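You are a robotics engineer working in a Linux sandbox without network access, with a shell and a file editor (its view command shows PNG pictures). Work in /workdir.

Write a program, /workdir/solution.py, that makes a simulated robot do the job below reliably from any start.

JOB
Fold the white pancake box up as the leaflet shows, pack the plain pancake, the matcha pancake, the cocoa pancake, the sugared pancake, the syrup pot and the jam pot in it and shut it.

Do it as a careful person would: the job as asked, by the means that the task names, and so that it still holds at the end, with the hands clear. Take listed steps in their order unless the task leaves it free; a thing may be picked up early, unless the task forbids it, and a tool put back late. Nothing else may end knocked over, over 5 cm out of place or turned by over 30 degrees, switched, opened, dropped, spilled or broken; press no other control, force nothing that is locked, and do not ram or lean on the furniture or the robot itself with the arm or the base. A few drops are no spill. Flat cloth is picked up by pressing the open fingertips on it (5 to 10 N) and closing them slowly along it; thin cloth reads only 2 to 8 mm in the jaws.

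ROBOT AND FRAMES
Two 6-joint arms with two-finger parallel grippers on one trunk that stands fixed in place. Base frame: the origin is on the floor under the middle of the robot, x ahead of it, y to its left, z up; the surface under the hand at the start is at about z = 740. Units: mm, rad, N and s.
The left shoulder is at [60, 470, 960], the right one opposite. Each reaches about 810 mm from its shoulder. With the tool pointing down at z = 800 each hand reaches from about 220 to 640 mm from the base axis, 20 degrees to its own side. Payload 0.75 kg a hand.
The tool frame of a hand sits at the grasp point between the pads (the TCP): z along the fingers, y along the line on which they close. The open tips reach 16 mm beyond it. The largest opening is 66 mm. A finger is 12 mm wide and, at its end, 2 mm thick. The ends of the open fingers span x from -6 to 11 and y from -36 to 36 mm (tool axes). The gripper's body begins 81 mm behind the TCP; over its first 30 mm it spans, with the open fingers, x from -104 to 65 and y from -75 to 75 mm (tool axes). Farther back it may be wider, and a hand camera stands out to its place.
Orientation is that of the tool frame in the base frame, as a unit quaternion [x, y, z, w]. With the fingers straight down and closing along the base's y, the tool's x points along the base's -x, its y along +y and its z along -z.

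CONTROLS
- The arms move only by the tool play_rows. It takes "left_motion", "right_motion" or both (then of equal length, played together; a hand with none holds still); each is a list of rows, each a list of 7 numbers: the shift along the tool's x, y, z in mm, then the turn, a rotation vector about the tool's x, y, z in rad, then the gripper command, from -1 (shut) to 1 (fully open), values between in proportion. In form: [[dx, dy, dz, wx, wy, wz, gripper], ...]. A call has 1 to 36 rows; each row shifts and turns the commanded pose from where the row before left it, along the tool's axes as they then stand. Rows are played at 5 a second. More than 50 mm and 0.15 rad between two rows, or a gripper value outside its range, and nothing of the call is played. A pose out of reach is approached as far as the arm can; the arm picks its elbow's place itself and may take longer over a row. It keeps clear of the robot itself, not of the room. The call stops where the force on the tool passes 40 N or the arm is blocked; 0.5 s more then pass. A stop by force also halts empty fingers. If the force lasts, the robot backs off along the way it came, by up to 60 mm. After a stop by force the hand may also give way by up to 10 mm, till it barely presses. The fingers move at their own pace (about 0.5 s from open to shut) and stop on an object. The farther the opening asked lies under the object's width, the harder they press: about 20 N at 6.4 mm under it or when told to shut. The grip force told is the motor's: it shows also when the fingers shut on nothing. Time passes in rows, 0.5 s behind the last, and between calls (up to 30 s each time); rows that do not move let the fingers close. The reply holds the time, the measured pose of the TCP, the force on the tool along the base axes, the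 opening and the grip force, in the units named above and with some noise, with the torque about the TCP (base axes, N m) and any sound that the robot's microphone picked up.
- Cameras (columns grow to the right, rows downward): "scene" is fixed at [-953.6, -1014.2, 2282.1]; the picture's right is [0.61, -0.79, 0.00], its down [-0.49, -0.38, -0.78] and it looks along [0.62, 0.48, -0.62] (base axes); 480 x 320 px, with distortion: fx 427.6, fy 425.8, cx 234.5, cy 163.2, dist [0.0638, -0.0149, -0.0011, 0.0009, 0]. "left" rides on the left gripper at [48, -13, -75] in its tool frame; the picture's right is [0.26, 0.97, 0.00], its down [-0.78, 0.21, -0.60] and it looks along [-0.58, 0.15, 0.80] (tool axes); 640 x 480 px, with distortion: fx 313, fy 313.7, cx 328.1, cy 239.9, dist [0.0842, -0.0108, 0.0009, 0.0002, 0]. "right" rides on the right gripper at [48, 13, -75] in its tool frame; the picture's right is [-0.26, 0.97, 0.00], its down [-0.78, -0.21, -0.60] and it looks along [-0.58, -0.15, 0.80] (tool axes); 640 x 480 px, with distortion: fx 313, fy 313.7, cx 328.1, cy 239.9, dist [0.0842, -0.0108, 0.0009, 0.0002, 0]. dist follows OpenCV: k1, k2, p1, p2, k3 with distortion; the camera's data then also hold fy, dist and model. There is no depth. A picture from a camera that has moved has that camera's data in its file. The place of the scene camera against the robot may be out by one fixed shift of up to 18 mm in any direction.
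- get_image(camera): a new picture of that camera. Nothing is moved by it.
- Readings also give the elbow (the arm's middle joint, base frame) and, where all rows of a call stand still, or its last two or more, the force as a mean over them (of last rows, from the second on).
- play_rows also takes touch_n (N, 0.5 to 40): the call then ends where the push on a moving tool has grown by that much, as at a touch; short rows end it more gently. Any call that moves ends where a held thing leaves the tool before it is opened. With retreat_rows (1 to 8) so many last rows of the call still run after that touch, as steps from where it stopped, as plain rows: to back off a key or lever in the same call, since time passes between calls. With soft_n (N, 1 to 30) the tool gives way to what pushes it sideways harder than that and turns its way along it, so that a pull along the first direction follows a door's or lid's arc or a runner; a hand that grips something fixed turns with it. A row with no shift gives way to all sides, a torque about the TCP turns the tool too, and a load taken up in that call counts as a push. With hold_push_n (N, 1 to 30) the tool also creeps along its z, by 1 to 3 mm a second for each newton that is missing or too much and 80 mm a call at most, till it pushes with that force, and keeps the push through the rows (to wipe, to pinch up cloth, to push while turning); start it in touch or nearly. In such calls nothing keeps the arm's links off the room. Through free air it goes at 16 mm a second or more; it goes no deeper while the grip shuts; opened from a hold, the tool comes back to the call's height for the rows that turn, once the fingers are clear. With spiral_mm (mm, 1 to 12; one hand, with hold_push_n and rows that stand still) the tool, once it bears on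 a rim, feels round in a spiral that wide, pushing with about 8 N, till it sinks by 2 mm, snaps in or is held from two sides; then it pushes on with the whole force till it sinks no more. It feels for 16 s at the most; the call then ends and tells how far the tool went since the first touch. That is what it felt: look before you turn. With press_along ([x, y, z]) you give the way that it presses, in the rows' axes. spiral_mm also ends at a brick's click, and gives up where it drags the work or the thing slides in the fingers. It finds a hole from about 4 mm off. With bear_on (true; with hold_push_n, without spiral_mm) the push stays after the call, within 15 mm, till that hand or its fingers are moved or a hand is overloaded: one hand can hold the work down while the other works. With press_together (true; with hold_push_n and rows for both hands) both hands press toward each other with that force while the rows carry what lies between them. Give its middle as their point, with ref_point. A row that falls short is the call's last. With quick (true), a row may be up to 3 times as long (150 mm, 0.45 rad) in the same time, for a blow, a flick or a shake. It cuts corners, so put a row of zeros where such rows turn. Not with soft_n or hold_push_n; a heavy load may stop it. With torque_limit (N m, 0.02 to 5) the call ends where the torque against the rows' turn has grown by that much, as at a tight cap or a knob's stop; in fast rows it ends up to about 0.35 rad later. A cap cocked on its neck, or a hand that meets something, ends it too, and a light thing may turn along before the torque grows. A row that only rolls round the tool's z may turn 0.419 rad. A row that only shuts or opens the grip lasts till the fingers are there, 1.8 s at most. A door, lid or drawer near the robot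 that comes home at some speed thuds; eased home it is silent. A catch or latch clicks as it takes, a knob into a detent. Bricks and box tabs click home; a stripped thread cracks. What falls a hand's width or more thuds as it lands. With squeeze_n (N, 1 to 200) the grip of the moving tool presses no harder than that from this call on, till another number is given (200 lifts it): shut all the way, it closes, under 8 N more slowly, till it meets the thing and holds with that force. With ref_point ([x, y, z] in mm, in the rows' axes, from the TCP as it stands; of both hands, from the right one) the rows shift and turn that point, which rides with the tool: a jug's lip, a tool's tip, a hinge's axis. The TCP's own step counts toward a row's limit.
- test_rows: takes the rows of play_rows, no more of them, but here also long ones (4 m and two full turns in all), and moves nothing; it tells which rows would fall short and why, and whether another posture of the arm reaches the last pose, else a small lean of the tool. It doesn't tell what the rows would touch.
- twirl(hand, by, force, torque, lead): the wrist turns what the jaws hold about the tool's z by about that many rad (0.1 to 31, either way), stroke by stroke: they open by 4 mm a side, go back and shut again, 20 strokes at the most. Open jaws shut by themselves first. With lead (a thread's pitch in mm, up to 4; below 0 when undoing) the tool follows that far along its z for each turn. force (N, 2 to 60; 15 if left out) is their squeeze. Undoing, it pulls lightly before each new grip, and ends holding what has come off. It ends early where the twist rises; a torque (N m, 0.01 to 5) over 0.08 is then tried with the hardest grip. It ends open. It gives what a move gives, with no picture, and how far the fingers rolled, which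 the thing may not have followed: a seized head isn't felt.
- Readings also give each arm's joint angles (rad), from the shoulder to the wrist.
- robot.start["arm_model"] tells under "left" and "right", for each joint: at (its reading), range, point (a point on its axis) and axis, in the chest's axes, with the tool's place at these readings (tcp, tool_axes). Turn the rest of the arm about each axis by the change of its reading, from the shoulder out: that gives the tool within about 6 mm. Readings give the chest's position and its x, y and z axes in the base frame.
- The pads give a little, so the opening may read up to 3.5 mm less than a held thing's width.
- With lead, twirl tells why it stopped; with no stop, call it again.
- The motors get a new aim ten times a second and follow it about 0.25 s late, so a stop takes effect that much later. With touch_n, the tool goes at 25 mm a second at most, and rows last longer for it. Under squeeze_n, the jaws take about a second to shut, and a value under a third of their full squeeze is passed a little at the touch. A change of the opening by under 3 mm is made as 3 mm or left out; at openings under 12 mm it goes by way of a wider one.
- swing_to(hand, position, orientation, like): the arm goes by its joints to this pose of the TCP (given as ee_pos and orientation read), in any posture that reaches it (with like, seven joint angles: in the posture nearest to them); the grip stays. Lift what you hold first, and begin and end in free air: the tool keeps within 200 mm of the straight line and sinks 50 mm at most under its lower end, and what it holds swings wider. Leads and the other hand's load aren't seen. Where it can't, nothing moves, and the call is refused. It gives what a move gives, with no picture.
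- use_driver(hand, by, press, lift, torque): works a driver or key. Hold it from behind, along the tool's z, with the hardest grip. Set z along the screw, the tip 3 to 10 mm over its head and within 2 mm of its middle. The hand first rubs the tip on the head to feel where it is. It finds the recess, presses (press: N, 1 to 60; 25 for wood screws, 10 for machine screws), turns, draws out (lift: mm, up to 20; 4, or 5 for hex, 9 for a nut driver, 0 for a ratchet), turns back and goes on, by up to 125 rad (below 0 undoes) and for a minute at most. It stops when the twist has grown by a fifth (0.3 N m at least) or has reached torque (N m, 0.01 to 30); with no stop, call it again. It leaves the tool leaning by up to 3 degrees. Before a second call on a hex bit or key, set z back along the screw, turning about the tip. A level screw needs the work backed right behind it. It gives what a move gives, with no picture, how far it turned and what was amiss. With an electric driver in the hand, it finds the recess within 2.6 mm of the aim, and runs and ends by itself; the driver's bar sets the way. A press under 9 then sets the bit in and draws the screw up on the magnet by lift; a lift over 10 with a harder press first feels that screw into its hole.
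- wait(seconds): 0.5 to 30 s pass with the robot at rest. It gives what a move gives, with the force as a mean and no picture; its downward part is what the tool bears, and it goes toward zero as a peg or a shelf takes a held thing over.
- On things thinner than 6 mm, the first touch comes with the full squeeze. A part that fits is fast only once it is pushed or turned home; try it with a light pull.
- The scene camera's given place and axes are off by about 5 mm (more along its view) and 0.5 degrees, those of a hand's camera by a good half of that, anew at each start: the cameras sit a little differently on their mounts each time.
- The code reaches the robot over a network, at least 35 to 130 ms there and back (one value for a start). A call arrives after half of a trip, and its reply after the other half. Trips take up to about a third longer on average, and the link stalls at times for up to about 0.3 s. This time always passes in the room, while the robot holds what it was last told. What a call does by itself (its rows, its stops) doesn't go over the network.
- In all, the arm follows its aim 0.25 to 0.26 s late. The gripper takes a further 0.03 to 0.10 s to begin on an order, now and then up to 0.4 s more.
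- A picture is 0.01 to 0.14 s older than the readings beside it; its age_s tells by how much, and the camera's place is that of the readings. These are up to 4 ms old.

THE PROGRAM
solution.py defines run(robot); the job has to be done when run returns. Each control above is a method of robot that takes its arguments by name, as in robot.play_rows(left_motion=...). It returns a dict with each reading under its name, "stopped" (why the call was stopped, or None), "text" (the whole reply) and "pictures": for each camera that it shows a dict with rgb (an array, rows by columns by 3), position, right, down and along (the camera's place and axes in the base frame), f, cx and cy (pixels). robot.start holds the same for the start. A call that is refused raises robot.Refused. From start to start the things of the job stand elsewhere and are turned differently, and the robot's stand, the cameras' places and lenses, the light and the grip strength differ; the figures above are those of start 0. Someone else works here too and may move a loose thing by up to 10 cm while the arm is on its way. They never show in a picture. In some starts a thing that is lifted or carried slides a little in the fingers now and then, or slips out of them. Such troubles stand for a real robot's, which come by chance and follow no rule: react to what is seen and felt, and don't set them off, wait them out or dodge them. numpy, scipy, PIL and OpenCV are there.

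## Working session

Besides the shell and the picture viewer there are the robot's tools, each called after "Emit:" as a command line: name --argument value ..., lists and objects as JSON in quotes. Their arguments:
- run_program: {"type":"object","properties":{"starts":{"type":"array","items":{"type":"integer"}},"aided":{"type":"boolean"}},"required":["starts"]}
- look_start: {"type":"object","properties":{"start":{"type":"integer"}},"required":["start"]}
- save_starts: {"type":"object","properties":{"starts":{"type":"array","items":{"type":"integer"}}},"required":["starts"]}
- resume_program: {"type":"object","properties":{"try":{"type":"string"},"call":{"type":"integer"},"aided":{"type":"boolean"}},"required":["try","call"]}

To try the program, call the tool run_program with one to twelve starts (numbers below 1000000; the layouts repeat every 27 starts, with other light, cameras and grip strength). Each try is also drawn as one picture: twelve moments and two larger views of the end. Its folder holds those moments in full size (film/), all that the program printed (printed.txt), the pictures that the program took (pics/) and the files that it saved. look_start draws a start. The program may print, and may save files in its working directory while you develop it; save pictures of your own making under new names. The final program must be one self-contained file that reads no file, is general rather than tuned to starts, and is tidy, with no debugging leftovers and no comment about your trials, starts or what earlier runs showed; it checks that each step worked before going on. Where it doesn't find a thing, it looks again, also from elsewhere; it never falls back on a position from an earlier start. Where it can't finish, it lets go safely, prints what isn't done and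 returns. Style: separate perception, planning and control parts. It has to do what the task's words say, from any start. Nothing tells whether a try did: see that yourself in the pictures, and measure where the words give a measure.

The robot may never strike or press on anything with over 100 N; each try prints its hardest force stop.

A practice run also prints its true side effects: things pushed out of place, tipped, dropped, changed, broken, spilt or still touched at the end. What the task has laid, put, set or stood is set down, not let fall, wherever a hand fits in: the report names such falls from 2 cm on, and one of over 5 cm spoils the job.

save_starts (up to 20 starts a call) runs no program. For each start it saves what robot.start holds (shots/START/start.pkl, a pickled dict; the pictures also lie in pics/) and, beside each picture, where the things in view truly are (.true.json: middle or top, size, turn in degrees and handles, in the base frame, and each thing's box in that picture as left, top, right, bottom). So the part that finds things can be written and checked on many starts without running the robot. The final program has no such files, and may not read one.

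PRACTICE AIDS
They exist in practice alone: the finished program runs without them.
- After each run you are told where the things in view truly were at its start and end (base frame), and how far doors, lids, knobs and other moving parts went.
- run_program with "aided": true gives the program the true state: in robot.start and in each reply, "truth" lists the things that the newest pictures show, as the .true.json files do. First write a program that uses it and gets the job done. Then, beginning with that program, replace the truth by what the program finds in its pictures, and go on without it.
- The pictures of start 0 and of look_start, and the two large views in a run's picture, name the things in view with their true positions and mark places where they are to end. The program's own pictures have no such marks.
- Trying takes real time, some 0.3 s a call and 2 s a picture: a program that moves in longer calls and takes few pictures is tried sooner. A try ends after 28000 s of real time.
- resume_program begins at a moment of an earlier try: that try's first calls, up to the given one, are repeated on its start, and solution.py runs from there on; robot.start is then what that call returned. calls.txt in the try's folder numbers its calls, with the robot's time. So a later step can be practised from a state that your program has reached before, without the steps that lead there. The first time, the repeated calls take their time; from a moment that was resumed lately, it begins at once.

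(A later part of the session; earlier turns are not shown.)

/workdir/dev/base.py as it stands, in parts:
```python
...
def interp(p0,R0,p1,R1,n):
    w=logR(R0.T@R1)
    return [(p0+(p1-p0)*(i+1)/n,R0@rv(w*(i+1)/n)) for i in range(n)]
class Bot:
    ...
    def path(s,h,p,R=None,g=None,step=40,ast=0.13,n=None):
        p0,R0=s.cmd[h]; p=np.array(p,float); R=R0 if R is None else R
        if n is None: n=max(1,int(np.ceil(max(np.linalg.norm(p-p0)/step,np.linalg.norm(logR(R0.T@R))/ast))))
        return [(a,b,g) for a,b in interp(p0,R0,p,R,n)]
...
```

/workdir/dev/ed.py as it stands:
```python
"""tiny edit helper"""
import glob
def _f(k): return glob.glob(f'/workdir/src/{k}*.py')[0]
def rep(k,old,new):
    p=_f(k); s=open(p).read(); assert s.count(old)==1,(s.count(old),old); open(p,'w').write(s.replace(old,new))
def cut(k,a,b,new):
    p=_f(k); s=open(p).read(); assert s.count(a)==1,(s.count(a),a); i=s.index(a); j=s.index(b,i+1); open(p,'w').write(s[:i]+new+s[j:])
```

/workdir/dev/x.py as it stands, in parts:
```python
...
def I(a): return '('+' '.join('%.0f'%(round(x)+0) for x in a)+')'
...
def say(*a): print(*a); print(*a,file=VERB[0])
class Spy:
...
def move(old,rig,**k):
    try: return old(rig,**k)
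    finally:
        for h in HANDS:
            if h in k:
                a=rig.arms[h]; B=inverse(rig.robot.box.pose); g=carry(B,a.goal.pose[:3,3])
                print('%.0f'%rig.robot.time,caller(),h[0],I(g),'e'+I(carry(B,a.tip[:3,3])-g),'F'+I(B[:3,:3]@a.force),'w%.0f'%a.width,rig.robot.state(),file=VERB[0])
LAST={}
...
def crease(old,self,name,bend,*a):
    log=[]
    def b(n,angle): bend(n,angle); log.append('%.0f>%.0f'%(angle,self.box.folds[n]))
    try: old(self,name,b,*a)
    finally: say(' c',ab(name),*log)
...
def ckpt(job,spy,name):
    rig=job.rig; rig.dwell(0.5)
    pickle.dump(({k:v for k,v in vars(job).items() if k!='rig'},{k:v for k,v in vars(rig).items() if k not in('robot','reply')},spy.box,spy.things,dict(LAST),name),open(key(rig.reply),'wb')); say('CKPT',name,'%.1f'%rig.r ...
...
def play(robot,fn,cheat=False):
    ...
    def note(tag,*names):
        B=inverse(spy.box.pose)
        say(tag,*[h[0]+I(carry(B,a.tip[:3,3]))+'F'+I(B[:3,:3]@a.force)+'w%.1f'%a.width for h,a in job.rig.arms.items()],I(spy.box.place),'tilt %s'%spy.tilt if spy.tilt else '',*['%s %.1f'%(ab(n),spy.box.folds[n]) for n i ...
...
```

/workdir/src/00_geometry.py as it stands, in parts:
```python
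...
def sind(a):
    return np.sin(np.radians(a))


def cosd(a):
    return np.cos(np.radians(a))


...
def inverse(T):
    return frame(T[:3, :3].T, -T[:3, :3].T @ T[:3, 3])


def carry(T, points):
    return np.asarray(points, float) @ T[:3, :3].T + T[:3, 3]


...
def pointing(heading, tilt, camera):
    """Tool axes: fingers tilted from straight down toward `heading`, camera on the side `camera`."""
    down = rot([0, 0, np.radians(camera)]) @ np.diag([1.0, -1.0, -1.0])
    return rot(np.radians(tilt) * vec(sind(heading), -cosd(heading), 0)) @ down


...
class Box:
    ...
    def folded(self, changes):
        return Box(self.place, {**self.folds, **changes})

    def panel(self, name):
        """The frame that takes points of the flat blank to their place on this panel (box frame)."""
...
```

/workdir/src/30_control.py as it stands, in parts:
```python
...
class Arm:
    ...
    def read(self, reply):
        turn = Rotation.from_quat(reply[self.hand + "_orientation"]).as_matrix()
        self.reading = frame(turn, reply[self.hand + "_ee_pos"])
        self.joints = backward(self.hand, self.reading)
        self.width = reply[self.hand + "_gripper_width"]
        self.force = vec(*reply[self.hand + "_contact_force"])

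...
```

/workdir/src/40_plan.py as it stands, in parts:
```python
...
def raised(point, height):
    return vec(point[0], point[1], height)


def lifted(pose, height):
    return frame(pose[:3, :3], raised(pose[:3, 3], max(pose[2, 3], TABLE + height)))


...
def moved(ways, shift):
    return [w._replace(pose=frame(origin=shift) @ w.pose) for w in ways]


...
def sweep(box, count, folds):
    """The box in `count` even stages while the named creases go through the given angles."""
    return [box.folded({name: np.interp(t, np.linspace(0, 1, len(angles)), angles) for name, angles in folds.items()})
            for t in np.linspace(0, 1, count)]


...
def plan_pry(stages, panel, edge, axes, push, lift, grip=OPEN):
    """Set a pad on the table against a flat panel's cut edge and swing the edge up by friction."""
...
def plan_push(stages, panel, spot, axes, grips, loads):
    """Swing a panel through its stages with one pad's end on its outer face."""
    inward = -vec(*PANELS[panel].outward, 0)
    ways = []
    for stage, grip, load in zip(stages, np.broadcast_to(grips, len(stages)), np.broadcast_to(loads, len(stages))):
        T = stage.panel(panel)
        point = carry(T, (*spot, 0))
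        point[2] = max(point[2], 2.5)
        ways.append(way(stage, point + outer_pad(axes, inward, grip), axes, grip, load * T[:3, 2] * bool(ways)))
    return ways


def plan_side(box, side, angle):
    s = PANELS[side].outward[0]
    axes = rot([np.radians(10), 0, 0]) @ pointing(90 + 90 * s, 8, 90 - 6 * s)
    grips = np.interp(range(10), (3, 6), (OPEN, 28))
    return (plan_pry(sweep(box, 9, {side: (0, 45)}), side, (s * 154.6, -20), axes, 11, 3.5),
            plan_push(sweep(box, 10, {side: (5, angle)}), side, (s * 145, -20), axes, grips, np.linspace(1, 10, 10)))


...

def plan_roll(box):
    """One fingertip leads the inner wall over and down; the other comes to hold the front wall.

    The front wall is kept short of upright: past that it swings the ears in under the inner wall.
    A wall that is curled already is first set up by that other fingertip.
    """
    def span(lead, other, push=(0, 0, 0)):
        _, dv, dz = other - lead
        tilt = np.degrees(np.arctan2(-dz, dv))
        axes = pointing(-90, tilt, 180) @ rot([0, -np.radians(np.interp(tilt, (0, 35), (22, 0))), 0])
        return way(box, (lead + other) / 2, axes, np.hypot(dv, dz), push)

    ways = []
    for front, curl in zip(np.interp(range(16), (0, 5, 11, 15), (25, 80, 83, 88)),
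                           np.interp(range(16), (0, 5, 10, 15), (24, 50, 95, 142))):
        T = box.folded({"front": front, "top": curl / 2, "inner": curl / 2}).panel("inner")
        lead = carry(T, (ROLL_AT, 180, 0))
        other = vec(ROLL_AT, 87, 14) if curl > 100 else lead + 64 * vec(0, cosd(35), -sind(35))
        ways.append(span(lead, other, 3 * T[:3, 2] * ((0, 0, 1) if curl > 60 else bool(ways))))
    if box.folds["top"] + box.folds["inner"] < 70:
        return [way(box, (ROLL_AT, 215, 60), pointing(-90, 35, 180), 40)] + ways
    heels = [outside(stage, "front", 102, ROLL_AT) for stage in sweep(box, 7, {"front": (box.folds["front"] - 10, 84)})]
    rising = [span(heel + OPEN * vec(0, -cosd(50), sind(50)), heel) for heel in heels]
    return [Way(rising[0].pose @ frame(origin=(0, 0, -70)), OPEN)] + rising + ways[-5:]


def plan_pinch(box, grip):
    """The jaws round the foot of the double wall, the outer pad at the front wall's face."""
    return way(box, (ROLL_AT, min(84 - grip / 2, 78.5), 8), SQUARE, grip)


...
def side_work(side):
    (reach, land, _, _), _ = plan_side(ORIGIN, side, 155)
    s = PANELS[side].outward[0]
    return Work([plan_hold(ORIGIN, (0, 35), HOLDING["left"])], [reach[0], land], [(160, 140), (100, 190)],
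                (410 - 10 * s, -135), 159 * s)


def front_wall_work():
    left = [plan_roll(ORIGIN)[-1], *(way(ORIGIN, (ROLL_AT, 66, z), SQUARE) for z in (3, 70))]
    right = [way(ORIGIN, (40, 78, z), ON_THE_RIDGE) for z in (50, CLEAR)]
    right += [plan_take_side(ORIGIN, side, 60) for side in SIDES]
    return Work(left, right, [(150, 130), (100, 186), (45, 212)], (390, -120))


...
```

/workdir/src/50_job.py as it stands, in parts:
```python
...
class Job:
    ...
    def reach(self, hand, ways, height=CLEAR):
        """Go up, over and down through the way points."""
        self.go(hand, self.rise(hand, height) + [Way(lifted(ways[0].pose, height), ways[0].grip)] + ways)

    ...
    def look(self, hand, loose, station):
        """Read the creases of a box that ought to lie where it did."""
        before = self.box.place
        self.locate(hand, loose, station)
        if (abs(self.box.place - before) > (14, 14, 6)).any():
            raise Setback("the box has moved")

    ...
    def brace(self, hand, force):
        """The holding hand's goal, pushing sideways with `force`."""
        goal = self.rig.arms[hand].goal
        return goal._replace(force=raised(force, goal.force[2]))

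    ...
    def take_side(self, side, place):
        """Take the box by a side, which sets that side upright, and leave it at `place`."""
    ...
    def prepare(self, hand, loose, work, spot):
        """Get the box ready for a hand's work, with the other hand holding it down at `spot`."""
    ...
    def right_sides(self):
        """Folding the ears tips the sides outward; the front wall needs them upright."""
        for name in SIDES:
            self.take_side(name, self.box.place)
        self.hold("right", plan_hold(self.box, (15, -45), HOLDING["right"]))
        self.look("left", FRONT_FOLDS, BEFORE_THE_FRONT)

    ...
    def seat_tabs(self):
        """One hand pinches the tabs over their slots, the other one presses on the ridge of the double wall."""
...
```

```bash
cd /workdir; for s in 0 3 14 21; do echo == $s $(grep -h place runs/067_start$s/verb.txt | head -1); grep -E "pry:8[145] r" runs/067_start$s/verb.txt | grep -v "r (.. -" | sed 's/ [nf][fb]e -*[0-9]*//g; s/ w6[56]//' | cut -c1-80; done
```

```text
== 0 place (400 -135 0) spare 27 edge 205.0
191 pry:81 r (131 -10 4) e(0 -1 2) F(-5 -3 6) (400 -135 1) 
193 pry:84 r (123 -10 5) e(-1 2 0) F(15 -1 4) (400 -135 1) 
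196 pry:85 r (110 -10 43) e(-2 1 0) F(5 -4 3) (399 -135 1) fs 46
318 pry:81 r (-129 -15 4) e(0 -2 3) F(1 -2 6) (410 -139 -1) fs 90
320 pry:84 r (-125 -13 6) e(5 -5 1) F(-8 0 1) (414 -136 1) fs 90
323 pry:85 r (-110 -12 44) e(14 -7 2) F(0 -1 -1) (413 -137 1) fs 90
414 pry:81 r (-129 -14 4) e(0 -1 3) F(-2 -4 9) (404 -140 0) fs 90
417 pry:84 r (-125 -11 6) e(5 -5 0) F(-10 -2 0) (408 -138 2) fs 90
420 pry:85 r (-110 -12 44) e(12 -8 0) F(-2 -2 -1) (407 -138 2) ns 6 fs 90
513 pry:81 r (-129 -12 4) e(-1 -1 2) F(-1 -4 15) (420 -143 0) ns 8 fs 90
515 pry:84 r (-125 -12 6) e(6 -6 0) F(-11 -1 1) (423 -141 1) ns 8 fs 90
518 pry:85 r (-109 -9 44) e(8 -8 -4) F(-5 1 -3) (422 -142 2) ns 50 fs 90
== 3 place (400 -135 0) spare 23 edge 255.0
193 pry:81 r (137 -14 4) e(1 -1 2) F(-2 -3 10) w64 (399 -138 -1) 
195 pry:84 r (129 -14 6) e(0 1 0) F(16 0 5) (399 -138 -1) 
198 pry:85 r (113 -19 44) e(-20 12 -14) F(5 3 0) (401 -134 -1) fs 8
280 pry:81 r (-122 -16 4) e(-1 -1 2) F(-3 -5 12) (429 -121 0) fs 88
282 pry:84 r (-117 -17 6) e(3 -1 0) F(-11 2 4) (432 -120 0) fs 88
285 pry:85 r (-103 -12 44) e(15 -8 0) F(2 2 -1) (432 -121 2) fs 88
377 pry:81 r (-122 -17 4) e(-1 -1 2) F(-1 -2 6) (413 -129 0) fs 88
379 pry:84 r (-119 -15 6) e(5 -4 0) F(-11 2 3) (417 -127 2) fs 88
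382 pry:85 r (-105 -14 44) e(14 -8 1) F(0 2 0) (417 -128 2) ns 1 fs 88
474 pry:81 r (-123 -16 4) e(0 -1 2) F(0 -1 5) (437 -123 0) ns 1 fs 88
476 pry:84 r (-119 -15 6) e(5 -4 -1) F(-12 0 2) (440 -121 1) ns 1 fs 88
479 pry:85 r (-104 -16 44) e(6 -4 -2) F(-7 3 0) (440 -121 1) ns 46 fs 88
== 14 place (400 -135 0) spare 26 edge 210.0
238 pry:81 r (137 -11 4) e(-3 0 3) F(-8 -3 7) (399 -146 5) 
240 pry:84 r (130 -11 6) e(-1 1 1) F(8 -4 1) (398 -146 5) 
243 pry:85 r (116 -11 44) e(0 0 -2) F(7 -4 4) (398 -146 5) fs 43
348 pry:81 r (-123 -14 4) e(-1 0 2) F(-4 -2 15) (396 -145 4) fs 88
351 pry:84 r (-119 -12 6) e(6 -3 0) F(-8 0 0) (400 -143 6) fs 88
353 pry:85 r (-105 -12 44) e(6 -3 -1) F(-7 3 3) (400 -143 6) ns 45 fs 88
== 21 place (400 -135 0) spare 25 edge 200.0
197 pry:81 r (132 -16 4) e(0 -2 3) F(-9 -4 2) (407 -133 2) 
200 pry:84 r (124 -16 7) e(0 2 0) F(5 -5 0) (407 -133 2) 
203 pry:85 r (110 -17 45) e(-2 2 0) F(1 -6 3) (406 -133 2) fs 46
266 pry:81 r (-129 -17 4) e(-1 -2 3) F(-3 -5 8) (406 -133 2) fs 88
268 pry:84 r (-124 -17 6) e(4 -3 0) F(-13 2 7) (409 -131 3) fs 88
271 pry:85 r (-110 -16 44) e(4 -4 -2) F(-8 3 3) (409 -132 3) ns 43 fs 88
```

```bash
cd /workdir; for s in 21 14; do echo == $s; grep -E "roll_front|seat_tabs|pinch|hold:71|heard" runs/067_start$s/verb.txt | sed -n '/roll_front/,$p' | sed 's/ [nf]be -*[0-9]*//g; s/ [nf]fe 90//g; s/front/f/g' | cut -c1-125 | head -22; done
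```

```text
== 21
546 roll_f:259 l (-29 215 60) e(0 2 1) F(-2 0 0) w40 (408 -132 3) f 35 top 9 inner 18 ns 88 fs 88
550 roll_f:260 l (-29 93 73) e(-4 0 -3) F(-2 2 0) w64 (408 -133 3) f 87 top 15 inner 26 nfe 89 fs 88
552 roll_f:261 l (-29 73 44) e(-3 1 0) F(-2 2 3) w64 (408 -133 3) f 90 top 40 inner 47 fs 88
555 roll_f:262 l (-29 70 21) e(-1 -1 2) F(-1 4 3) w39 (408 -133 3) f 88 top 90 inner 48 fs 89
558 roll_f:263 l (-29 67 8) e(-2 0 -3) F(4 -11 0) w36 (408 -133 3) f 89 top 96 inner 55 ns 90
568 hold:71 r (43 80 57) e(1 -2 0) F(-1 1 8) w0 (403 -132 2) f 89 top 96 inner 53 ns 90 fs 90
571 pinch:273 l (-25 80 8) e(-4 -1 -2) F(-2 2 0) w8 (402 -132 3) f 90 top 71 inner 109 ns 90 fs 90
573 pinch:273 l (-26 78 8) e(-4 0 -2) F(-2 3 0) w8 (402 -131 2) f 90 top 71 inner 109 ns 90 fs 90
574 pinch:273 l (-26 78 8) e(-4 0 -2) F(-4 5 0) w9 (402 -131 2) f 90 top 76 inner 104 ns 90 fs 90
   ! 576 heard: click, click
576 seat_tabs:283 r (44 79 57) e(-1 -2 0) F(-3 -2 20) w0 (402 -131 2) f 90 top 80 inner 100 ns 90 fs 90
578 pinch:273 l (-26 77 8) e(-5 0 -3) F(-5 7 -2) w13 (402 -131 2) f 90 top 85 inner 94 ns 90 fs 90
579 pinch:273 l (-26 67 8) e(-6 1 -2) F(-9 14 -5) w36 (402 -132 2) f 90 top 86 inner 93 ns 90 fs 90
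580 seat_tabs:294 r (44 80 57) e(0 -3 0) F(-4 -2 22) w0 (402 -132 2) f 90 top 87 inner 92 ns 90 fs 90
1103 hold:71 l (-30 78 58) e(0 -1 -1) F(4 -5 10) w0 (359 -15 0) f 89 top 88 inner 91 ns 90 fs 90
== 14
680 roll_f:259 l (-25 220 60) e(-1 3 -2) F(-1 1 1) w40 (375 -145 -1) f 34 top 3 inner 22 ns 90 fs 89
684 roll_f:260 l (-24 98 73) e(-4 0 -3) F(-1 2 0) w63 (375 -146 -1) f 88 top 7 inner 33 fs 89
686 roll_f:261 l (-24 78 44) e(-2 0 -2) F(1 0 3) w64 (375 -146 -1) f 90 top 18 inner 75 fs 89
690 roll_f:262 l (-24 75 21) e(0 -1 0) F(1 -1 2) w40 (375 -146 -1) f 87 top 15 inner 124 fs 89
693 roll_f:263 l (-24 72 8) e(-1 0 -2) F(1 -4 -1) w34 (375 -146 -1) f 88 top 9 inner 132 ns 90
702 hold:71 r (43 86 57) e(-1 1 5) F(-1 -1 11) w0 (376 -146 -2) tilt 1 f 89 top 9 inner 133 ns 90 fs 89
704 pinch:273 l (-25 77 8) e(0 -2 -2) F(2 -2 0) w28 (370 -139 -5) tilt 1 f 90 top 12 inner 139 ns 90 fs 90
706 pinch:273 l (-25 77 8) e(0 -2 -2) F(2 -3 1) w28 (370 -139 -5) tilt 1 f 90 top 12 inner 139 ns 90 fs 90
708 seat_tabs:281 l (-25 78 8) e(0 -2 0) F(-5 8 -10) w28 (370 -140 -5) tilt 1 f 90 top 12 inner 139 ns 90 fs 90
710 seat_tabs:281 l (-25 77 8) e(-1 -2 -3) F(3 -4 12) w27 (370 -139 -5) tilt 1 f 90 top 12 inner 139 ns 90 fs 90
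711 seat_tabs:281 l (-24 76 8) e(-1 0 -2) F(0 1 -3) w27 (369 -138 -5) tilt 1 f 90 top 12 inner 139 ns 90 fs 90
712 pinch:273 l (-24 76 8) e(-1 0 -2) F(-2 5 -4) w28 (369 -138 -5) tilt 1 f 90 top 12 inner 139 ns 90 fs 90
714 seat_tabs:283 r (46 81 57) e(-1 1 5) F(2 2 26) w0 (369 -138 -5) f 90 top 13 inner 139 ns 90 fs 90
716 pinch:273 l (-24 75 8) e(-1 1 -2) F(-5 9 -5) w27 (369 -138 -5) f 90 top 13 inner 139 ns 90 fs 90
717 seat_tabs:290 r (46 81 57) e(-1 1 4) F(1 2 7) w0 (369 -138 -5) f 90 top 13 inner 139 ns 90 fs 90
719 pinch:273 l (-24 76 8) e(-1 -1 -2) F(0 -3 -1) w27 (369 -138 -5) tilt 1 f 90 top 13 inner 139 ns 90 fs 90
721 seat_tabs:281 l (-24 77 8) e(-1 -1 -2) F(-2 2 -10) w27 (369 -139 -5) tilt 1 f 90 top 13 inner 139 ns 90 fs 90
723 seat_tabs:281 l (-24 77 8) e(-1 -1 -3) F(6 -8 13) w27 (369 -139 -5) tilt 1 f 90 top 13 inner 139 ns 90 fs 90
724 seat_tabs:281 l (-23 75 8) e(-2 1 -2) F(2 -5 -4) w27 (368 -137 -5) f 90 top 13 inner 139 ns 90 fs 90
726 pinch:273 l (-24 75 8) e(-2 1 -2) F(-2 2 -3) w27 (369 -137 -5) f 90 top 14 inner 139 ns 90 fs 90
727 seat_tabs:283 r (47 80 57) e(-2 2 5) F(5 8 28) w0 (368 -137 -5) f 90 top 14 inner 139 ns 90 fs 90
729 pinch:273 l (-22 74 8) e(-2 2 -2) F(-5 8 -4) w27 (368 -137 -5) f 90 top 14 inner 139 ns 90 fs 90
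```

```bash
cd /workdir; f(){ grep -E "roll_front|seat_tabs|pinch|hold:71|heard" runs/067_start$1/verb.txt | sed -n '/roll_front/,$p' | sed 's/ [nf]be -*[0-9]*//g; s/ [nf]fe 90//g; s/front/f/g; s/ [lr] ([-0-9 ]*) / /; s/ ([-0-9 ]*) / /; s/pinch:273/p/; s/seat_tabs://; s/ top / t/; s/ inner / i/; s/ f 90//' | cut -c1-125 | sed -n "$2"; }; f 14 '27,47p'; echo; f 0 '2,23p'; echo; f 3 '2,22p'; for s in 0 3 14 21; do grep -hE "pry:85 l \(.. 1|raise_front" runs/067_start$s/verb.txt | grep -oE "top [0-9]+ inner [0-9]+" | tr '\n' ','; echo; done
```

```text
738 281 e(-2 1 -2) F(-4 5 -3) w27 t14 i139 ns 90 fs 90
739 p e(-3 0 -1) F(-5 7 -3) w27 tilt 1 t14 i139 ns 90 fs 90
741 283 e(-5 -19 -32) F(1 0 2) w0 tilt 1 t14 i139 ns 90 fs 90
742 p e(-1 0 -1) F(0 -3 0) w26 tilt 1 t14 i139 ns 90 fs 90
752 hold:71 e(-2 1 5) F(-4 -2 8) w0 tilt 1 t14 i139 ns 90 fs 90
753 290 e(-1 1 5) F(-4 -2 6) w0 tilt 1 t14 i139 ns 90 fs 90
756 p e(0 -1 -2) F(0 0 -2) w18 tilt 1 f 91 t36 i131 ns 90 fs 90
757 281 e(1 -3 2) F(-3 4 -9) w12 tilt 2 f 91 t49 i126 ns 91 fs 91
759 281 e(1 0 -2) F(1 -1 13) w8 tilt 1 t58 i122 ns 91 fs 91
761 281 e(1 0 -2) F(-2 3 -1) w8 t58 i121 ns 91 fs 91
762 p e(0 0 -2) F(-2 3 -3) w9 t59 i121 ns 91 fs 91
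764 283 e(2 -4 3) F(3 0 29) w0 t60 i119 ns 91 fs 91
765 p e(0 1 -2) F(-2 4 -1) w12 t69 i109 ns 91 fs 91
767 290 e(2 -3 3) F(-4 -3 2) w0 t61 i115 ns 91 fs 89
769 p e(0 -1 -2) F(4 -7 3) w8 t61 i118 ns 91 fs 89
771 p e(-1 0 -2) F(0 0 0) w9 t61 i118 ns 91 fs 89
773 283 e(2 -3 2) F(2 1 27) w0 t62 i117 ns 91 fs 89
774 p e(-1 -1 -2) F(4 -7 3) w13 t69 i109 ns 91 fs 89
776 290 e(2 -3 2) F(-1 -2 5) w0 t68 i108 ns 91 fs 89
SETBACK 776 the tabs do not click ['fold_f:305', '292'] t68 i108 ns 91 fs 89
802 hold:71 e(0 0 1) F(5 7 17) w0 f 52 i81 ns 91 fs 89 ffe 88

805 roll_f:260 e(-3 -1 -3) F(-1 1 0) w64 f 87 t12 i30 nfe 89 fs 90
807 roll_f:261 e(-2 1 1) F(-4 4 5) w64 t31 i56 fs 90
810 roll_f:262 e(-1 -1 3) F(0 -1 2) w40 f 87 t35 i104 nfe 89
813 roll_f:263 e(-2 -1 0) F(3 -7 2) w36 f 87 t28 i115 ns 89 nfe 89
822 hold:71 e(-2 2 4) F(0 0 12) w0 f 87 t28 i115 ns 89 nfe 89 fs 90
824 p e(-1 0 -2) F(0 -1 0) w24 tilt 1 t25 i133 ns 89 fs 90
826 p e(-1 0 -2) F(-1 1 0) w24 tilt 1 t26 i133 ns 89 fs 90
828 281 e(-1 -4 5) F(-2 0 -9) w24 tilt 3 t26 i133 ns 90 fs 90
830 281 e(-3 2 -3) F(1 0 15) w21 t32 i131 ns 90 fs 90
832 281 e(-3 2 -2) F(0 0 -2) w20 t33 i130 ns 90 fs 90
833 p e(-3 2 -2) F(-1 0 -1) w20 t34 i130 ns 90 fs 90
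834 283 e(-5 -17 -31) F(-7 -5 2) w0 t34 i130 ns 90 fs 90
836 p e(-3 1 -2) F(-2 4 0) w18 t38 i129 ns 90 fs 90
846 hold:71 e(-1 0 4) F(2 1 7) w0 tilt 1 t46 i125 ns 90 fs 90
847 290 e(-1 -1 4) F(1 1 5) w0 tilt 1 t47 i125 ns 90 fs 90
849 p e(-2 0 -2) F(2 -7 2) w9 t57 i122 ns 90 fs 91
850 p e(-2 0 -2) F(-1 -1 -2) w9 t59 i121 ns 90 fs 91
852 283 e(-1 -2 2) F(3 4 23) w0 t60 i120 ns 90 fs 91
854 p e(-4 0 -2) F(3 -6 3) w12 t69 i109 ns 90 fs 91
855 290 e(-1 -2 1) F(4 2 5) w0 t64 i112 ns 88 fs 91
857 p e(-3 1 -2) F(-2 4 0) w8 t65 i115 ns 88 fs 91
859 p e(-3 1 -2) F(-2 3 0) w9 t64 i115 ns 88 fs 91

811 roll_f:260 e(-3 -2 -4) F(1 1 0) w64 f 88 t6 i36 fs 88
813 roll_f:261 e(0 0 -3) F(-1 1 3) w64 t18 i76
816 roll_f:262 e(0 -2 0) F(1 0 1) w39 f 88 t16 i124 ffe 89
820 roll_f:263 e(-1 -2 0) F(-2 4 0) w37 f 88 t11 i130 ns 90
829 hold:71 e(0 1 5) F(-1 1 7) w0 f 88 t11 i129 ns 90 fs 90
831 p e(-2 -3 -1) F(-2 1 -1) w20 tilt 4 f 91 t31 i133 ns 90 fs 90
834 p e(-2 -1 -1) F(0 -3 0) w8 tilt 2 f 91 t57 i122 ns 91 fs 90
835 p e(-2 -1 -1) F(-4 7 0) w9 tilt 2 t58 i121 ns 91 fs 90
836 283 e(0 -5 1) F(2 -1 21) w0 tilt 1 t60 i120 ns 91 fs 90
838 p e(-3 -1 -3) F(-4 6 -4) w13 t63 i112 ns 91 fs 90
840 290 e(1 -4 1) F(-5 -4 2) w0 t59 i116 ns 91 fs 89
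842 p e(-2 -2 -2) F(-1 -4 1) w8 tilt 1 t60 i120 ns 91 fs 89
843 p e(-1 -2 -2) F(0 -3 1) w9 tilt 1 t60 i120 ns 91 fs 89
845 283 e(1 -5 1) F(6 1 26) w0 t60 i119 ns 91 fs 89
847 p e(-2 -1 -3) F(-4 5 -2) w13 t67 i111 ns 91 fs 88
848 290 e(-2 -8 -15) F(-1 -2 -3) w0 t60 i115 ns 91 fs 88
850 p e(-2 -2 -2) F(0 -7 0) w9 t60 i119 ns 91 fs 88
852 p e(-1 -2 -2) F(0 -7 0) w9 t60 i119 ns 91 fs 88
854 283 e(-6 -16 -31) F(2 0 1) w0 t60 i119 ns 91 fs 88
855 p e(-1 -1 -2) F(1 -1 0) w13 t57 i118 ns 91 fs 88
865 hold:71 e(-1 0 2) F(-4 -1 6) w0 t56 i119 ns 91 fs 88
top 22 inner 52,top 16 inner 37,top 7 inner 20,
top 15 inner 60,top 11 inner 46,top 2 inner 25,
top 16 inner 58,top 11 inner 42,top 3 inner 22,
top 27 inner 46,top 19 inner 32,top 9 inner 18,
```

```bash
cd /workdir/dev; python3 - <<'E'
from ed import *
cut('40','''    ways = []
    for front, curl in zip(''','''    if box.folds["top"] + box.folds["inner"] < 70:''','''    ways = []
    for front, top, inner, v, load in np.array([np.interp(range(18), ROLL_KEYS, column) for column in ROLL_TABLE]).T:
        T = box.folded({"front": front, "top": top, "inner": inner}).panel("inner")
        lead = carry(T, (ROLL_AT, v, 0))
        other = vec(ROLL_AT, 87, 14) if top + inner > 126 else lead + 60 * vec(0, cosd(33), -sind(33))
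        ways.append(span(lead, other, load * T[:3, 2]))
''')
rep('40','def plan_roll(box):','''ROLL_KEYS = (0, 5, 12, 17)
ROLL_TABLE = ((25, 84, 88, 88), (4, 15, 88, 90), (20, 30, 37, 52), (180, 158, 161, 180), (0, 3, 6, 3))


def plan_roll(box):''')
E
cat > e1.py <<'E'
import x
from x import *
def pop():
    L=open('/tmp/queue').read().split('\n'); open('/tmp/queue','w').write('\n'.join(L[1:])); return L[0]
def go(job,note):
    line=pop(); say('VAR',line); exec(line,vars(x))
    if job.box.folds['front']<10:
        job.prepare("left", FRONT_FOLDS, front_wall_work(), (15, -45))
        job.crease("front", job.raise_front, 92, 92, 25)
        job.right_sides(); ckpt(job,job.rig.robot,'fold_front_ears')
    ways=x.plan_roll(job.box); low=plan_pinch(job.box,36); N=('front','top','inner',*FRONT_EARS,*SIDES)
    job.reach("left", ways[:1], 130)
    for a,b in ((0,6),(6,9),(9,13),(13,18)): job.go("left", ways[a:b], 10); note(b,*N)
    job.go("left", 2 * [low._replace(force=-5 * UP)] + [low], 6); note('low',*N)
    job.box = job.box.folded({**dict.fromkeys((*SIDES, *FRONT_EARS, "front"), 88), "top": 90, "inner": 55})
    job.look("right", {}, FROM_BEHIND)
    job.seat_tabs(); note('seated',*N)
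E
cat > ../solution.py <<'E'
import sys; sys.path.insert(0,'/workdir/dev')
import x,e1
def run(robot): x.play(robot,e1.go)
E
printf '\n\n\n' > /tmp/queue
```

```text
(no output)
```

Emit:
resume_program --try "067_start14" --call 176 --aided true

```text
start 14: the program ran to its end; ended at 735 s after 57 calls; force stops 0; side effects: none; picture: runs/068_start14/film.png
truly, at the start (base frame, mm): white pancake box middle [434.0, -145.0, 741.0], turned -147.0 degrees; plain pancake middle [494.0, 310.0, 756.0], turned -21.0 degrees; white pancake box inside top [435.0, -146.0, 743.0], turned -147.0 degrees; matcha pancake middle [414.0, 341.0, 756.0], turned 58.0 degrees; cocoa pancake middle [461.0, 226.0, 756.0], turned 139.0 degrees; sugared pancake middle [381.0, 258.0, 756.0], turned -141.0 degrees; syrup pot middle [428.0, 142.0, 756.0], turned 159.0 degrees; jam pot middle [348.0, 174.0, 756.0], turned 159.0 degrees; white pancake box inner wall middle [342.0, -5.0, 741.0], turned to -0.0 degrees (shut 90.0, open 0.0); white pancake box wall top middle [358.0, -29.0, 741.0], turned to -0.0 degrees (shut 90.0, open 0.0); white pancake box front wall middle [375.0, -54.0, 741.0], turned to -0.0 degrees (shut 90.0, open 0.0); steel tray middle [420.0, 240.0, 746.0], turned 159.0 degrees; white pancake box left front ear middle [482.0, 16.0, 741.0], turned to -0.0 degrees (shut 90.0, open 0.0); white pancake box right front ear middle [268.0, -126.0, 741.0], turned to -0.0 degrees (shut 90.0, open 0.0); white pancake box left side middle [541.0, -74.0, 741.0], turned to 0.0 degrees (shut 90.0, open 0.0); white pancake box right side middle [327.0, -215.0, 741.0], turned to 0.0 degrees (shut 90.0, open 0.0)
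truly, at the end (base frame, mm): white pancake box middle [375.0, -155.0, 742.0], turned -179.0 degrees; plain pancake middle [496.0, 324.0, 756.0], turned -18.0 degrees; white pancake box inside top [375.0, -157.0, 743.0], turned -179.0 degrees; matcha pancake middle [414.0, 351.0, 756.0], turned 62.0 degrees; cocoa pancake middle [468.0, 238.0, 756.0], turned 142.0 degrees; sugared pancake middle [386.0, 265.0, 756.0], turned -138.0 degrees; syrup pot middle [440.0, 153.0, 756.0], turned 162.0 degrees; jam pot middle [358.0, 180.0, 756.0], turned 162.0 degrees; white pancake box inner wall middle [374.0, -80.0, 769.0], turned to 93.1 degrees (shut 90.0, open 0.0); white pancake box front wall middle [374.0, -73.0, 768.0], turned to 89.5 degrees (shut 90.0, open 0.0); white pancake box wall top middle [374.0, -76.0, 795.0], turned to 86.1 degrees (shut 90.0, open 0.0); white pancake box left front ear middle [446.0, -75.0, 768.0], turned to 89.6 degrees (shut 90.0, open 0.0); white pancake box right side middle [273.0, -156.0, 768.0], turned to 90.0 degrees (shut 90.0, open 0.0); white pancake box left side middle [476.0, -153.0, 768.0], turned to 89.9 degrees (shut 90.0, open 0.0); white pancake box right back ear middle [304.0, -234.0, 768.0], turned to 91.0 degrees (shut 90.0, open 0.0); white pancake box left back ear middle [448.0, -232.0, 768.0], turned to 89.5 degrees (shut 90.0, open 0.0)
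truly, parts that move: white pancake box inner wall turns from 90 (shut) to 0 (open) degrees: -0 at the start, -0 to 109.2 on the way, 93.1 at the end; white pancake box wall top turns from 90 (shut) to 0 (open) degrees: -0 at the start, -0.1 to 96.3 on the way, 86.1 at the end; white pancake box front wall turns from 90 (shut) to 0 (open) degrees: -0 at the start, -0 to 91.5 on the way, 89.5 at the end; white pancake box left front ear turns from 90 (shut) to 0 (open) degrees: -0 at the start, -32.9 to 148.7 on the way, 89.6 at the end; white pancake box right front ear turns from 90 (shut) to 0 (open) degrees: -0 at the start, -53.1 to 148.6 on the way, 89.6 at the end; white pancake box left side turns from 90 (shut) to 0 (open) degrees: 0 at the start, 0 to 147.9 on the way, 89.9 at the end; white pancake box right side turns from 90 (shut) to 0 (open) degrees: 0 at the start, 0 to 153.1 on the way, 90 at the end; white pancake box right back ear turns from 90 (shut) to 0 (open) degrees: 0 at the start, -53.1 to 153.4 on the way, 91 at the end
```

```bash
cd /workdir; dev/lg 1 'calib|odd' | sed 's/ r([^w]*w0.[0-9]//' | cut -c1-190
```

```text
== 068_start14
VAR
6 l(-28 121 60)F(0 2 0)w59.5 (376 -145 -2)  front 78.9 top 6.6 inner 24.2 ffe 88.6 nfe 89.0 fs 88.8 ns 89.9
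9 l(-27 97 52)F(0 3 5)w59.4 (376 -145 -2)  front 90.5 top 19.3 inner 47.0 ffe 88.6 nfe 90.1 fs 88.8 ns 89.9
13 l(-25 89 31)F(2 -5 5)w60.3 (376 -145 -2)  front 90.3 top 73.8 inner 48.9 ffe 89.8 nfe 89.8 fs 88.8 ns 89.9
18 l(-21 77 19)F(1 -5 1)w39.4 (376 -145 -2)  front 88.4 top 95.7 inner 47.6 ffe 89.5 nfe 89.5 fs 88.8 ns 89.9
low l(-24 71 6)F(0 -1 -1)w36.4 (375 -145 -2)  front 88.5 top 96.3 inner 51.1 ffe 89.5 nfe 89.5 fs 88.8 ns 90.0
   ! 694 stopped in row 5 (left hand): the held thing left the tool; the commanded pose is now the measured one
   ! 712 heard: click, click
seated l(-18 82 9)F(0 2 0)w35.5 r(0 -122 205)F(3 0 0)w66.0 (375 -155 1)  front 89.5 top 86.1 inner 93.1 ffe 89.6 nfe 89.6 fs 89.9 ns 90.0
front 92>34
front_ears/207
```

```bash
cd /workdir; python3 - <<'E'
import glob,re,numpy as np
P=re.compile(r'(\d+) (\w+):(\d+) ([lr]) \((.*?)\) e\((.*?)\) F\((.*?)\) w\S+ \((.*?)\)')
v=lambda s:np.array(s.split(),float)
for f in sorted(glob.glob('runs/056*/verb.txt')+glob.glob('runs/06[67]*/verb.txt')):
    last={}
    for l in open(f):
        m=P.match(l)
        if not m: continue
        t,fn,ln,h,g,e,F,b=m.groups()
        if fn=='hold': last[h]=(v(g),v(g)+v(e),v(b),v(F))
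        elif fn=='drag' and h in last:
            g0,p0,b0,F0=last.pop(h); print(f[5:-9].replace('start',''),h,g0.astype(int),'slip',(v(g)+v(e)-p0)[:2].astype(int),'Fz',int(F0[2]),int(v(F)[2]),'box',(v(b)-b0).astype(int),end='\n' if h=='r' else ' | ')
E
grep -E "^(69|70|71)[0-9] " runs/068_start14/verb.txt | sed 's/ [nf][fb]e -*[0-9]*//g' | cut -c1-120
```

```text
056_0 l [ -2 176   4] slip [ 9 -4] Fz 12 8 box [ 50 -90 -16] | 056_0 r [   5 -302    3] slip [-7 -7] Fz 11 10 box [ 50 -90 -16]
056_14 l [  6 171   4] slip [5 2] Fz 10 11 box [ 40  10 -12] | 056_14 r [ -45 -308    3] slip [-182   57] Fz 11 3 box [ 40  10 -12]
056_14 l [  6 174   4] slip [-1  1] Fz 14 11 box [-42 -20 -13] | 056_14 r [  15 -304    4] slip [-74  13] Fz 11 6 box [-42 -20 -13]
056_14 l [  7 176   4] slip [1 6] Fz 11 7 box [-17   6  -7] | 056_14 r [   1 -302    4] slip [-9  0] Fz 14 9 box [-17   6  -7]
056_14 l [  5 177   4] slip [0 0] Fz 15 14 box [-10   2  -1] | 056_14 r [  10 -301    4] slip [-3 -1] Fz 15 11 box [-10   2  -1]
056_14 l [  4 177   4] slip [-4  0] Fz 14 11 box [-40   6  -2] | 056_14 r [  11 -301    3] slip [-1  0] Fz 10 6 box [-40   6  -2]
056_8 l [  2 175   4] slip [-1  4] Fz 6 10 box [-50  24  -9] | 056_8 r [   7 -303    4] slip [-13   4] Fz 14 8 box [-50  24  -9]
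056_8 l [  2 175   4] slip [-2  2] Fz 12 15 box [-29  24  -2] | 056_8 r [   6 -303    3] slip [-7  1] Fz 11 8 box [-29  24  -2]
066_0 l [ -1 174   4] slip [ 6 -5] Fz 10 8 box [  52 -104  -16] | 066_0 r [   5 -304    3] slip [-9 -7] Fz 13 12 box [  52 -104  -16]
066_0 l [ -2 175   4] slip [-1  0] Fz 10 9 box [ 0 -6 -2] | 066_0 r [   6 -303    3] slip [-1  0] Fz 11 10 box [ 0 -6 -2]
066_0 l [ -1 175   4] slip [-3  4] Fz 12 9 box [-15  29  -2] | 066_0 r [   4 -303    3] slip [-3  3] Fz 8 9 box [-15  29  -2]
066_0 l [  3 186   4] slip [-3  5] Fz 11 8 box [-10  23  -2] | 066_0 r [   2 -291    3] slip [-3  2] Fz 4 12 box [-10  24  -2]
066_0 l [  0 176   4] slip [11  1] Fz 10 10 box [-11  48   0] | 066_0 r [   4 -302    3] slip [-2  6] Fz 4 6 box [-11  48   0]
066_0 l [ -1 176   4] slip [35  7] Fz 10 10 box [-14  39   1] | 066_0 r [   5 -302    3] slip [-4 11] Fz 6 9 box [-14  39   1]
066_3 l [  7 173   4] slip [-14  -4] Fz 13 8 box [-60 -13  -1] | 066_3 r [   7 -305    3] slip [0 0] Fz 12 12 box [-60 -13  -1]
066_3 l [  6 172   4] slip [10  9] Fz 10 10 box [-5  0 -3] | 066_3 r [   7 -308    4] slip [-22   2] Fz 4 3 box [-4 -1 -3]
066_3 l [  5 172   4] slip [10  8] Fz 10 12 box [-3  0 -2] | 066_3 r [  10 -306    4] slip [-18   1] Fz 4 4 box [-3  0 -2]
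066_3 l [  5 172   4] slip [3 4] Fz 10 7 box [-5  6 -3] | 066_3 r [  10 -306    4] slip [-8 -2] Fz 5 6 box [-5  6 -3]
066_3 l [  5 172   4] slip [-2  0] Fz 8 10 box [-9 -1  0] | 066_3 r [   9 -306    3] slip [-2  0] Fz 4 6 box [-9 -1  0]
066_3 l [  6 171   4] slip [-7 -2] Fz 12 9 box [-20  -7   1] | 066_3 r [   8 -307    3] slip [-3  0] Fz 14 8 box [-20  -7   1]
067_0 l [ -1 174   4] slip [ 5 -4] Fz 13 8 box [ 44 -97 -16] | 067_0 r [   5 -304    3] slip [-11  -7] Fz 10 10 box [ 44 -97 -16]
067_14 l [  6 171   4] slip [11  4] Fz 9 12 box [ 21  14 -10] | 067_14 r [ -45 -308    3] slip [-187   67] Fz 14 0 box [ 21  14 -10]
067_14 l [  5 176   4] slip [4 4] Fz 12 11 box [-11  -3  -7] | 067_14 r [ -47 -303    3] slip [-146   38] Fz 13 5 box [-11  -3  -7]
067_14 l [  6 176   4] slip [-1  2] Fz 12 8 box [-47 -11 -11] | 067_14 r [  12 -302    3] slip [-41   6] Fz 12 10 box [-47 -11 -11]
067_21 l [ -1 170   4] slip [3 1] Fz 8 10 box [-16  -6 -11] | 067_21 r [   6 -309    3] slip [-24   0] Fz 11 11 box [-15  -7 -11]
067_3 l [  6 173   4] slip [-12  -3] Fz 13 14 box [-68 -12   0] | 067_3 r [   6 -305    3] slip [-7  0] Fz 11 8 box [-68 -12   0]
692  l (-24 71 8) e(0 0 -2) F(0 -1 -1) w36 (375 -145 -2) front 88 top 96 inner 51 ns 90
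697 stand:40 r (9 -127 205) e(1 -3 1) F(0 0 -1) w66 (376 -147 -2) front 89 top 96 inner 53 ns 90 fs 90
701 hold:70 r (44 87 69) e(-1 -2 -1) F(-2 -1 -1) w0 (377 -147 -2) front 89 top 96 inner 53 ns 90 fs 90
704 hold:71 r (49 89 57) e(0 -3 0) F(-4 0 4) w0 (372 -149 -2) tilt 1 front 89 top 96 inner 54 ns 90 fs 90
706 pinch:273 l (-21 89 8) e(-3 -4 -2) F(-2 1 0) w8 (374 -149 -1) front 90 top 71 inner 109 ns 90 fs 90
708 pinch:273 l (-21 89 8) e(-3 -4 -2) F(-4 1 0) w8 (374 -149 -1) front 90 top 71 inner 109 ns 90 fs 90
709 pinch:273 l (-21 89 8) e(-3 -4 -2) F(-2 1 0) w8 (374 -149 -1) front 90 top 71 inner 109 ns 90 fs 90
711 seat_tabs:283 r (49 88 57) e(1 -4 1) F(1 2 22) w0 (374 -149 -1) front 90 top 75 inner 106 ns 90 fs 90
712 pinch:273 l (-21 88 8) e(-4 -3 -2) F(-3 4 -3) w14 (374 -149 -1) front 90 top 84 inner 95 ns 90 fs 90
714 pinch:273 l (-22 79 8) e(-3 -1 -3) F(-5 4 -1) w35 (376 -151 0) front 90 top 85 inner 94 ns 90 fs 90
715 seat_tabs:294 r (48 89 57) e(2 -7 0) F(-2 -3 21) w0 (376 -151 0) front 90 top 86 inner 94 ns 90 fs 90
```

```bash
cd /workdir/dev; cat > e2.py <<'E'
import x
from x import *
def go(job,note):
    spy=job.rig.robot; side='near side'; s=-1; R=job.rig.arms['right']
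    job.prepare("right", SIDE_FOLDS, side_work(side), (0, 35))
    def trial(push=11,lift=3.5,roll=10,lean=8,yaw=6,down=3,centre=0,brace=.7,top=15,v=-20):
        job.box=Box(spy.box.place+x.LAST['gauge'],job.box.folds); box=job.box
        axes = rot([np.radians(roll), 0, 0]) @ pointing(90 + 90 * s, lean, 90 - yaw * s)
        reach,land,touch,swing=plan_pry(sweep(box, 4, {side: (0, top)}), side, (s * 154.6, v), axes, push, lift)
        touch[-1]=touch[-1]._replace(force=raised(touch[-1].force,-down))
        job.go('right',[Way(lifted(reach[1].pose,25),66),reach[1]]); job.go('right',[land],3); z0=R.tip[2,3]
        felt = UP * np.clip((R.tip - touch[0].pose)[2, 3], -3, 2); touch, swing = moved(touch, felt), moved(swing, felt)
        b=[job.brace('left', -brace * swing[0].force)]
        if centre:
            job.go('right',touch[:2],3); job.rig.move(right=touch[2:],left=b)
            e=centre*raised((R.tip-touch[-1].pose)[:3,3],0); touch, swing = moved(touch,e), moved(swing,e); job.go('right',touch[2:])
        else: job.go('right',touch,3)
        z1=R.tip[2,3]; p1=carry(inverse(spy.box.pose),R.tip[:3,3]); F1=R.force
        job.rig.move(step=12,right=swing,left=b); a=spy.box.folds[side]; p2=carry(inverse(spy.box.pose),R.tip[:3,3])
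        out='a %.1f up %.1f slip %.1f du %.1f dv %.1f'%(a,z1-z0,R.tip[2,3]-z0-53*sind(a),*(p2-p1)[:2])+' F'+I(F1)+I(R.force)+' box'+I(spy.box.place+x.LAST['gauge']-box.place)
        job.rig.move(right=[Way(swing[-1].pose),Way(lifted(reach[1].pose,22))],left=[job.brace('left',np.zeros(3))])
        return out
    job.reach('right',plan_side(job.box,side,150)[0][0])
    for k in [{},dict(centre=1),dict(centre=1,brace=1),dict(centre=1,down=8),dict(centre=1,push=15,down=6),dict(centre=1,roll=0,yaw=0),dict(centre=1,yaw=0),dict(centre=1,yaw=-6),dict(centre=1,lean=2,roll=0,yaw=0),dict(centre=1,lean=16),dict(centre=1,v=5),{}]:
        try: say(' '.join(f'{a}={b}' for a,b in k.items()),':',trial(**k))
        except Setback as e: say(k,e)
E
sed -i 's/e1/e2/g' ../solution.py
```

```text
(no output)
```

Emit:
resume_program --try "067_start3" --call 79 --aided true

```text
start 3: the program ran to its end; ended at 407 s after 99 calls; force stops 0; side effects: pancake box is still touched; picture: runs/069_start3/film.png
truly, at the start (base frame, mm): white pancake box middle [466.0, -124.0, 741.0], turned 180.0 degrees; plain pancake middle [448.0, 315.0, 756.0], turned -10.0 degrees; white pancake box inside top [466.0, -126.0, 743.0], turned 180.0 degrees; matcha pancake middle [364.0, 330.0, 756.0], turned 70.0 degrees; cocoa pancake middle [432.0, 226.0, 756.0], turned 150.0 degrees; sugared pancake middle [348.0, 242.0, 756.0], turned -130.0 degrees; syrup pot middle [416.0, 138.0, 756.0], turned 170.0 degrees; jam pot middle [331.0, 153.0, 756.0], turned 170.0 degrees; white pancake box right front ear middle [339.0, -16.0, 741.0], turned to -0.0 degrees (shut 90.0, open 0.0); white pancake box right side middle [338.0, -124.0, 741.0], turned to 0.0 degrees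 (shut 90.0, open 0.0); white pancake box front wall middle [467.0, -16.0, 741.0], turned to -0.0 degrees (shut 90.0, open 0.0); white pancake box wall top middle [467.0, 14.0, 741.0], turned to -0.0 degrees (shut 90.0, open 0.0); white pancake box inner wall middle [467.0, 43.0, 741.0], turned to -0.0 degrees (shut 90.0, open 0.0); white pancake box right back ear middle [338.0, -231.0, 741.0], turned to 0.0 degrees (shut 90.0, open 0.0); steel tray middle [390.0, 232.0, 746.0], turned 170.0 degrees; white pancake box back wall middle [466.0, -233.0, 741.0], turned to -0.0 degrees (shut 90.0, open 0.0)
truly, at the end (base frame, mm): white pancake box middle [465.0, -112.0, 741.0], turned -163.0 degrees; plain pancake middle [443.0, 325.0, 756.0], turned -12.0 degrees; matcha pancake middle [358.0, 343.0, 756.0], turned 68.0 degrees; cocoa pancake middle [425.0, 237.0, 756.0], turned 148.0 degrees; sugared pancake middle [340.0, 254.0, 756.0], turned -132.0 degrees; syrup pot middle [407.0, 149.0, 756.0], turned 168.0 degrees; jam pot middle [322.0, 166.0, 756.0], turned 169.0 degrees; white pancake box right side middle [342.0, -149.0, 742.0], turned to 0.0 degrees (shut 90.0, open 0.0); white pancake box front wall middle [433.0, -9.0, 742.0], turned to 0.1 degrees (shut 90.0, open 0.0); white pancake box right back ear middle [373.0, -252.0, 742.0], turned to 0.1 degrees (shut 90.0, open 0.0); white pancake box wall top middle [425.0, 20.0, 742.0], turned to 0.1 degrees (shut 90.0, open 0.0); white pancake box right front ear middle [311.0, -46.0, 742.0], turned to 0.1 degrees (shut 90.0, open 0.0); white pancake box inner wall middle [416.0, 48.0, 742.0], turned to 0.1 degrees (shut 90.0, open 0.0); white pancake box left side middle [563.0, -83.0, 768.0], turned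 to 87.4 degrees (shut 90.0, open 0.0); white pancake box back wall middle [496.0, -216.0, 741.0], turned to 0.0 degrees (shut 90.0, open 0.0); white pancake box right lid wing middle [414.0, -352.0, 742.0], turned to 0.0 degrees (shut 90.0, open 0.0)
truly, parts that move: white pancake box right front ear turns from 90 (shut) to 0 (open) degrees: -0 at the start, -0 to 0.1 on the way, 0.1 at the end; white pancake box right side turns from 90 (shut) to 0 (open) degrees: 0 at the start, 0 to 13.2 on the way, 0 at the end; white pancake box front wall turns from 90 (shut) to 0 (open) degrees: -0 at the start, -0 to 0.3 on the way, 0.1 at the end; white pancake box wall top turns from 90 (shut) to 0 (open) degrees: -0 at the start, -0 to 0.1 on the way, 0.1 at the end; white pancake box inner wall turns from 90 (shut) to 0 (open) degrees: -0 at the start, -0 to 0.1 on the way, 0.1 at the end; white pancake box right back ear turns from 90 (shut) to 0 (open) degrees: 0 at the start, 0 to 0.2 on the way, 0.1 at the end; white pancake box back wall turns from 90 (shut) to 0 (open) degrees: -0 at the start, -0.2 to 0.1 on the way, 0 at the end; white pancake box lid flap turns from 90 (shut) to 0 (open) degrees: 0 at the start, 0 to 0 on the way, 0 at the end
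```

```bash
cd /workdir; dev/lg 1 'calib|odd' | cut -c1-190
```

```text
== 069_start3
 : a 12.3 up -0.1 slip -0.2 du 0.8 dv 0.6 F(-12 2 3)(-14 -1 -1) box(3 1 2)
centre=1 : a 10.2 up -0.4 slip -0.6 du 0.5 dv -0.3 F(-15 0 2)(-15 -3 -3) box(3 0 2)
centre=1 brace=1 : a 10.1 up 0.1 slip -0.5 du 1.6 dv -2.5 F(-16 1 4)(-14 -1 -4) box(4 -1 2)
centre=1 down=8 : a 11.8 up 0.2 slip -0.3 du 0.6 dv 1.3 F(-12 2 1)(-12 1 -3) box(3 0 2)
centre=1 push=15 down=6 : a 10.7 up 0.4 slip -0.3 du 1.2 dv -1.4 F(-14 -4 0)(-15 -3 -3) box(8 3 4)
centre=1 roll=0 yaw=0 : a 12.4 up 0.3 slip 0.3 du 1.5 dv -0.0 F(-13 -2 0)(-12 -1 -2) box(2 0 1)
centre=1 yaw=0 : a 0.0 up 0.1 slip 21.3 du 18.4 dv -1.3 F(-12 -2 1)(1 0 -2) box(2 1 1)
centre=1 yaw=-6 : a 0.4 up 2.0 slip 21.8 du 19.5 dv -5.1 F(-15 -4 7)(3 3 -1) box(0 0 0)
centre=1 lean=2 roll=0 yaw=0 : a 13.2 up 0.3 slip -0.1 du 1.9 dv -0.1 F(-16 -3 -1)(-13 -1 -1) box(1 1 1)
centre=1 lean=16 : a -0.0 up 0.2 slip 19.3 du 14.6 dv -1.1 F(-13 -2 0)(0 1 -2) box(2 0 1)
centre=1 v=5 : a 11.4 up 0.1 slip 0.1 du 1.1 dv -1.1 F(-13 -2 0)(-14 -2 -2) box(1 1 0)
 : a 0.0 up 1.6 slip 19.1 du 11.5 dv -1.2 F(-6 -2 0)(2 2 -1) box(4 3 2)
```

```bash
cd /workdir/dev; python3 - <<'E'
s=open('e2.py').read()
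i=s.index("    job.reach('right',plan_side")
s=s[:i]+'''    V={'A':dict(lean=8,push=10),'B':dict(lean=3,push=10),'C':dict(lean=-2,push=10),'D':dict(lean=3,push=6)}; res={k:[] for k in V}
    for n in range(7):
        job.reach('right',plan_side(job.box,side,150)[0][0])
        for k in V:
            try: o=trial(roll=0,yaw=0,v=-5,down=4,**V[k]); print(k,o,file=x.VERB[0]); o=o.split(); res[k].append(o[1]+'/'+o[3])
            except Setback as e: say(k,e)
        if np.linalg.norm((spy.box.place-P0)*(1,1,2))>10: job.box=Box(spy.box.place+x.LAST['gauge'],job.box.folds); job.take_side('far side',P0+x.LAST['gauge']); job.prepare("right", SIDE_FOLDS, side_work(side), (0, 35)); say('reset',n)
    for k in V: say(k,*res[k])
'''
s=s.replace("    def trial(","    P0=spy.box.place\n    def trial(")
open('e2.py','w').write(s)
E
```

```text
(no output)
```

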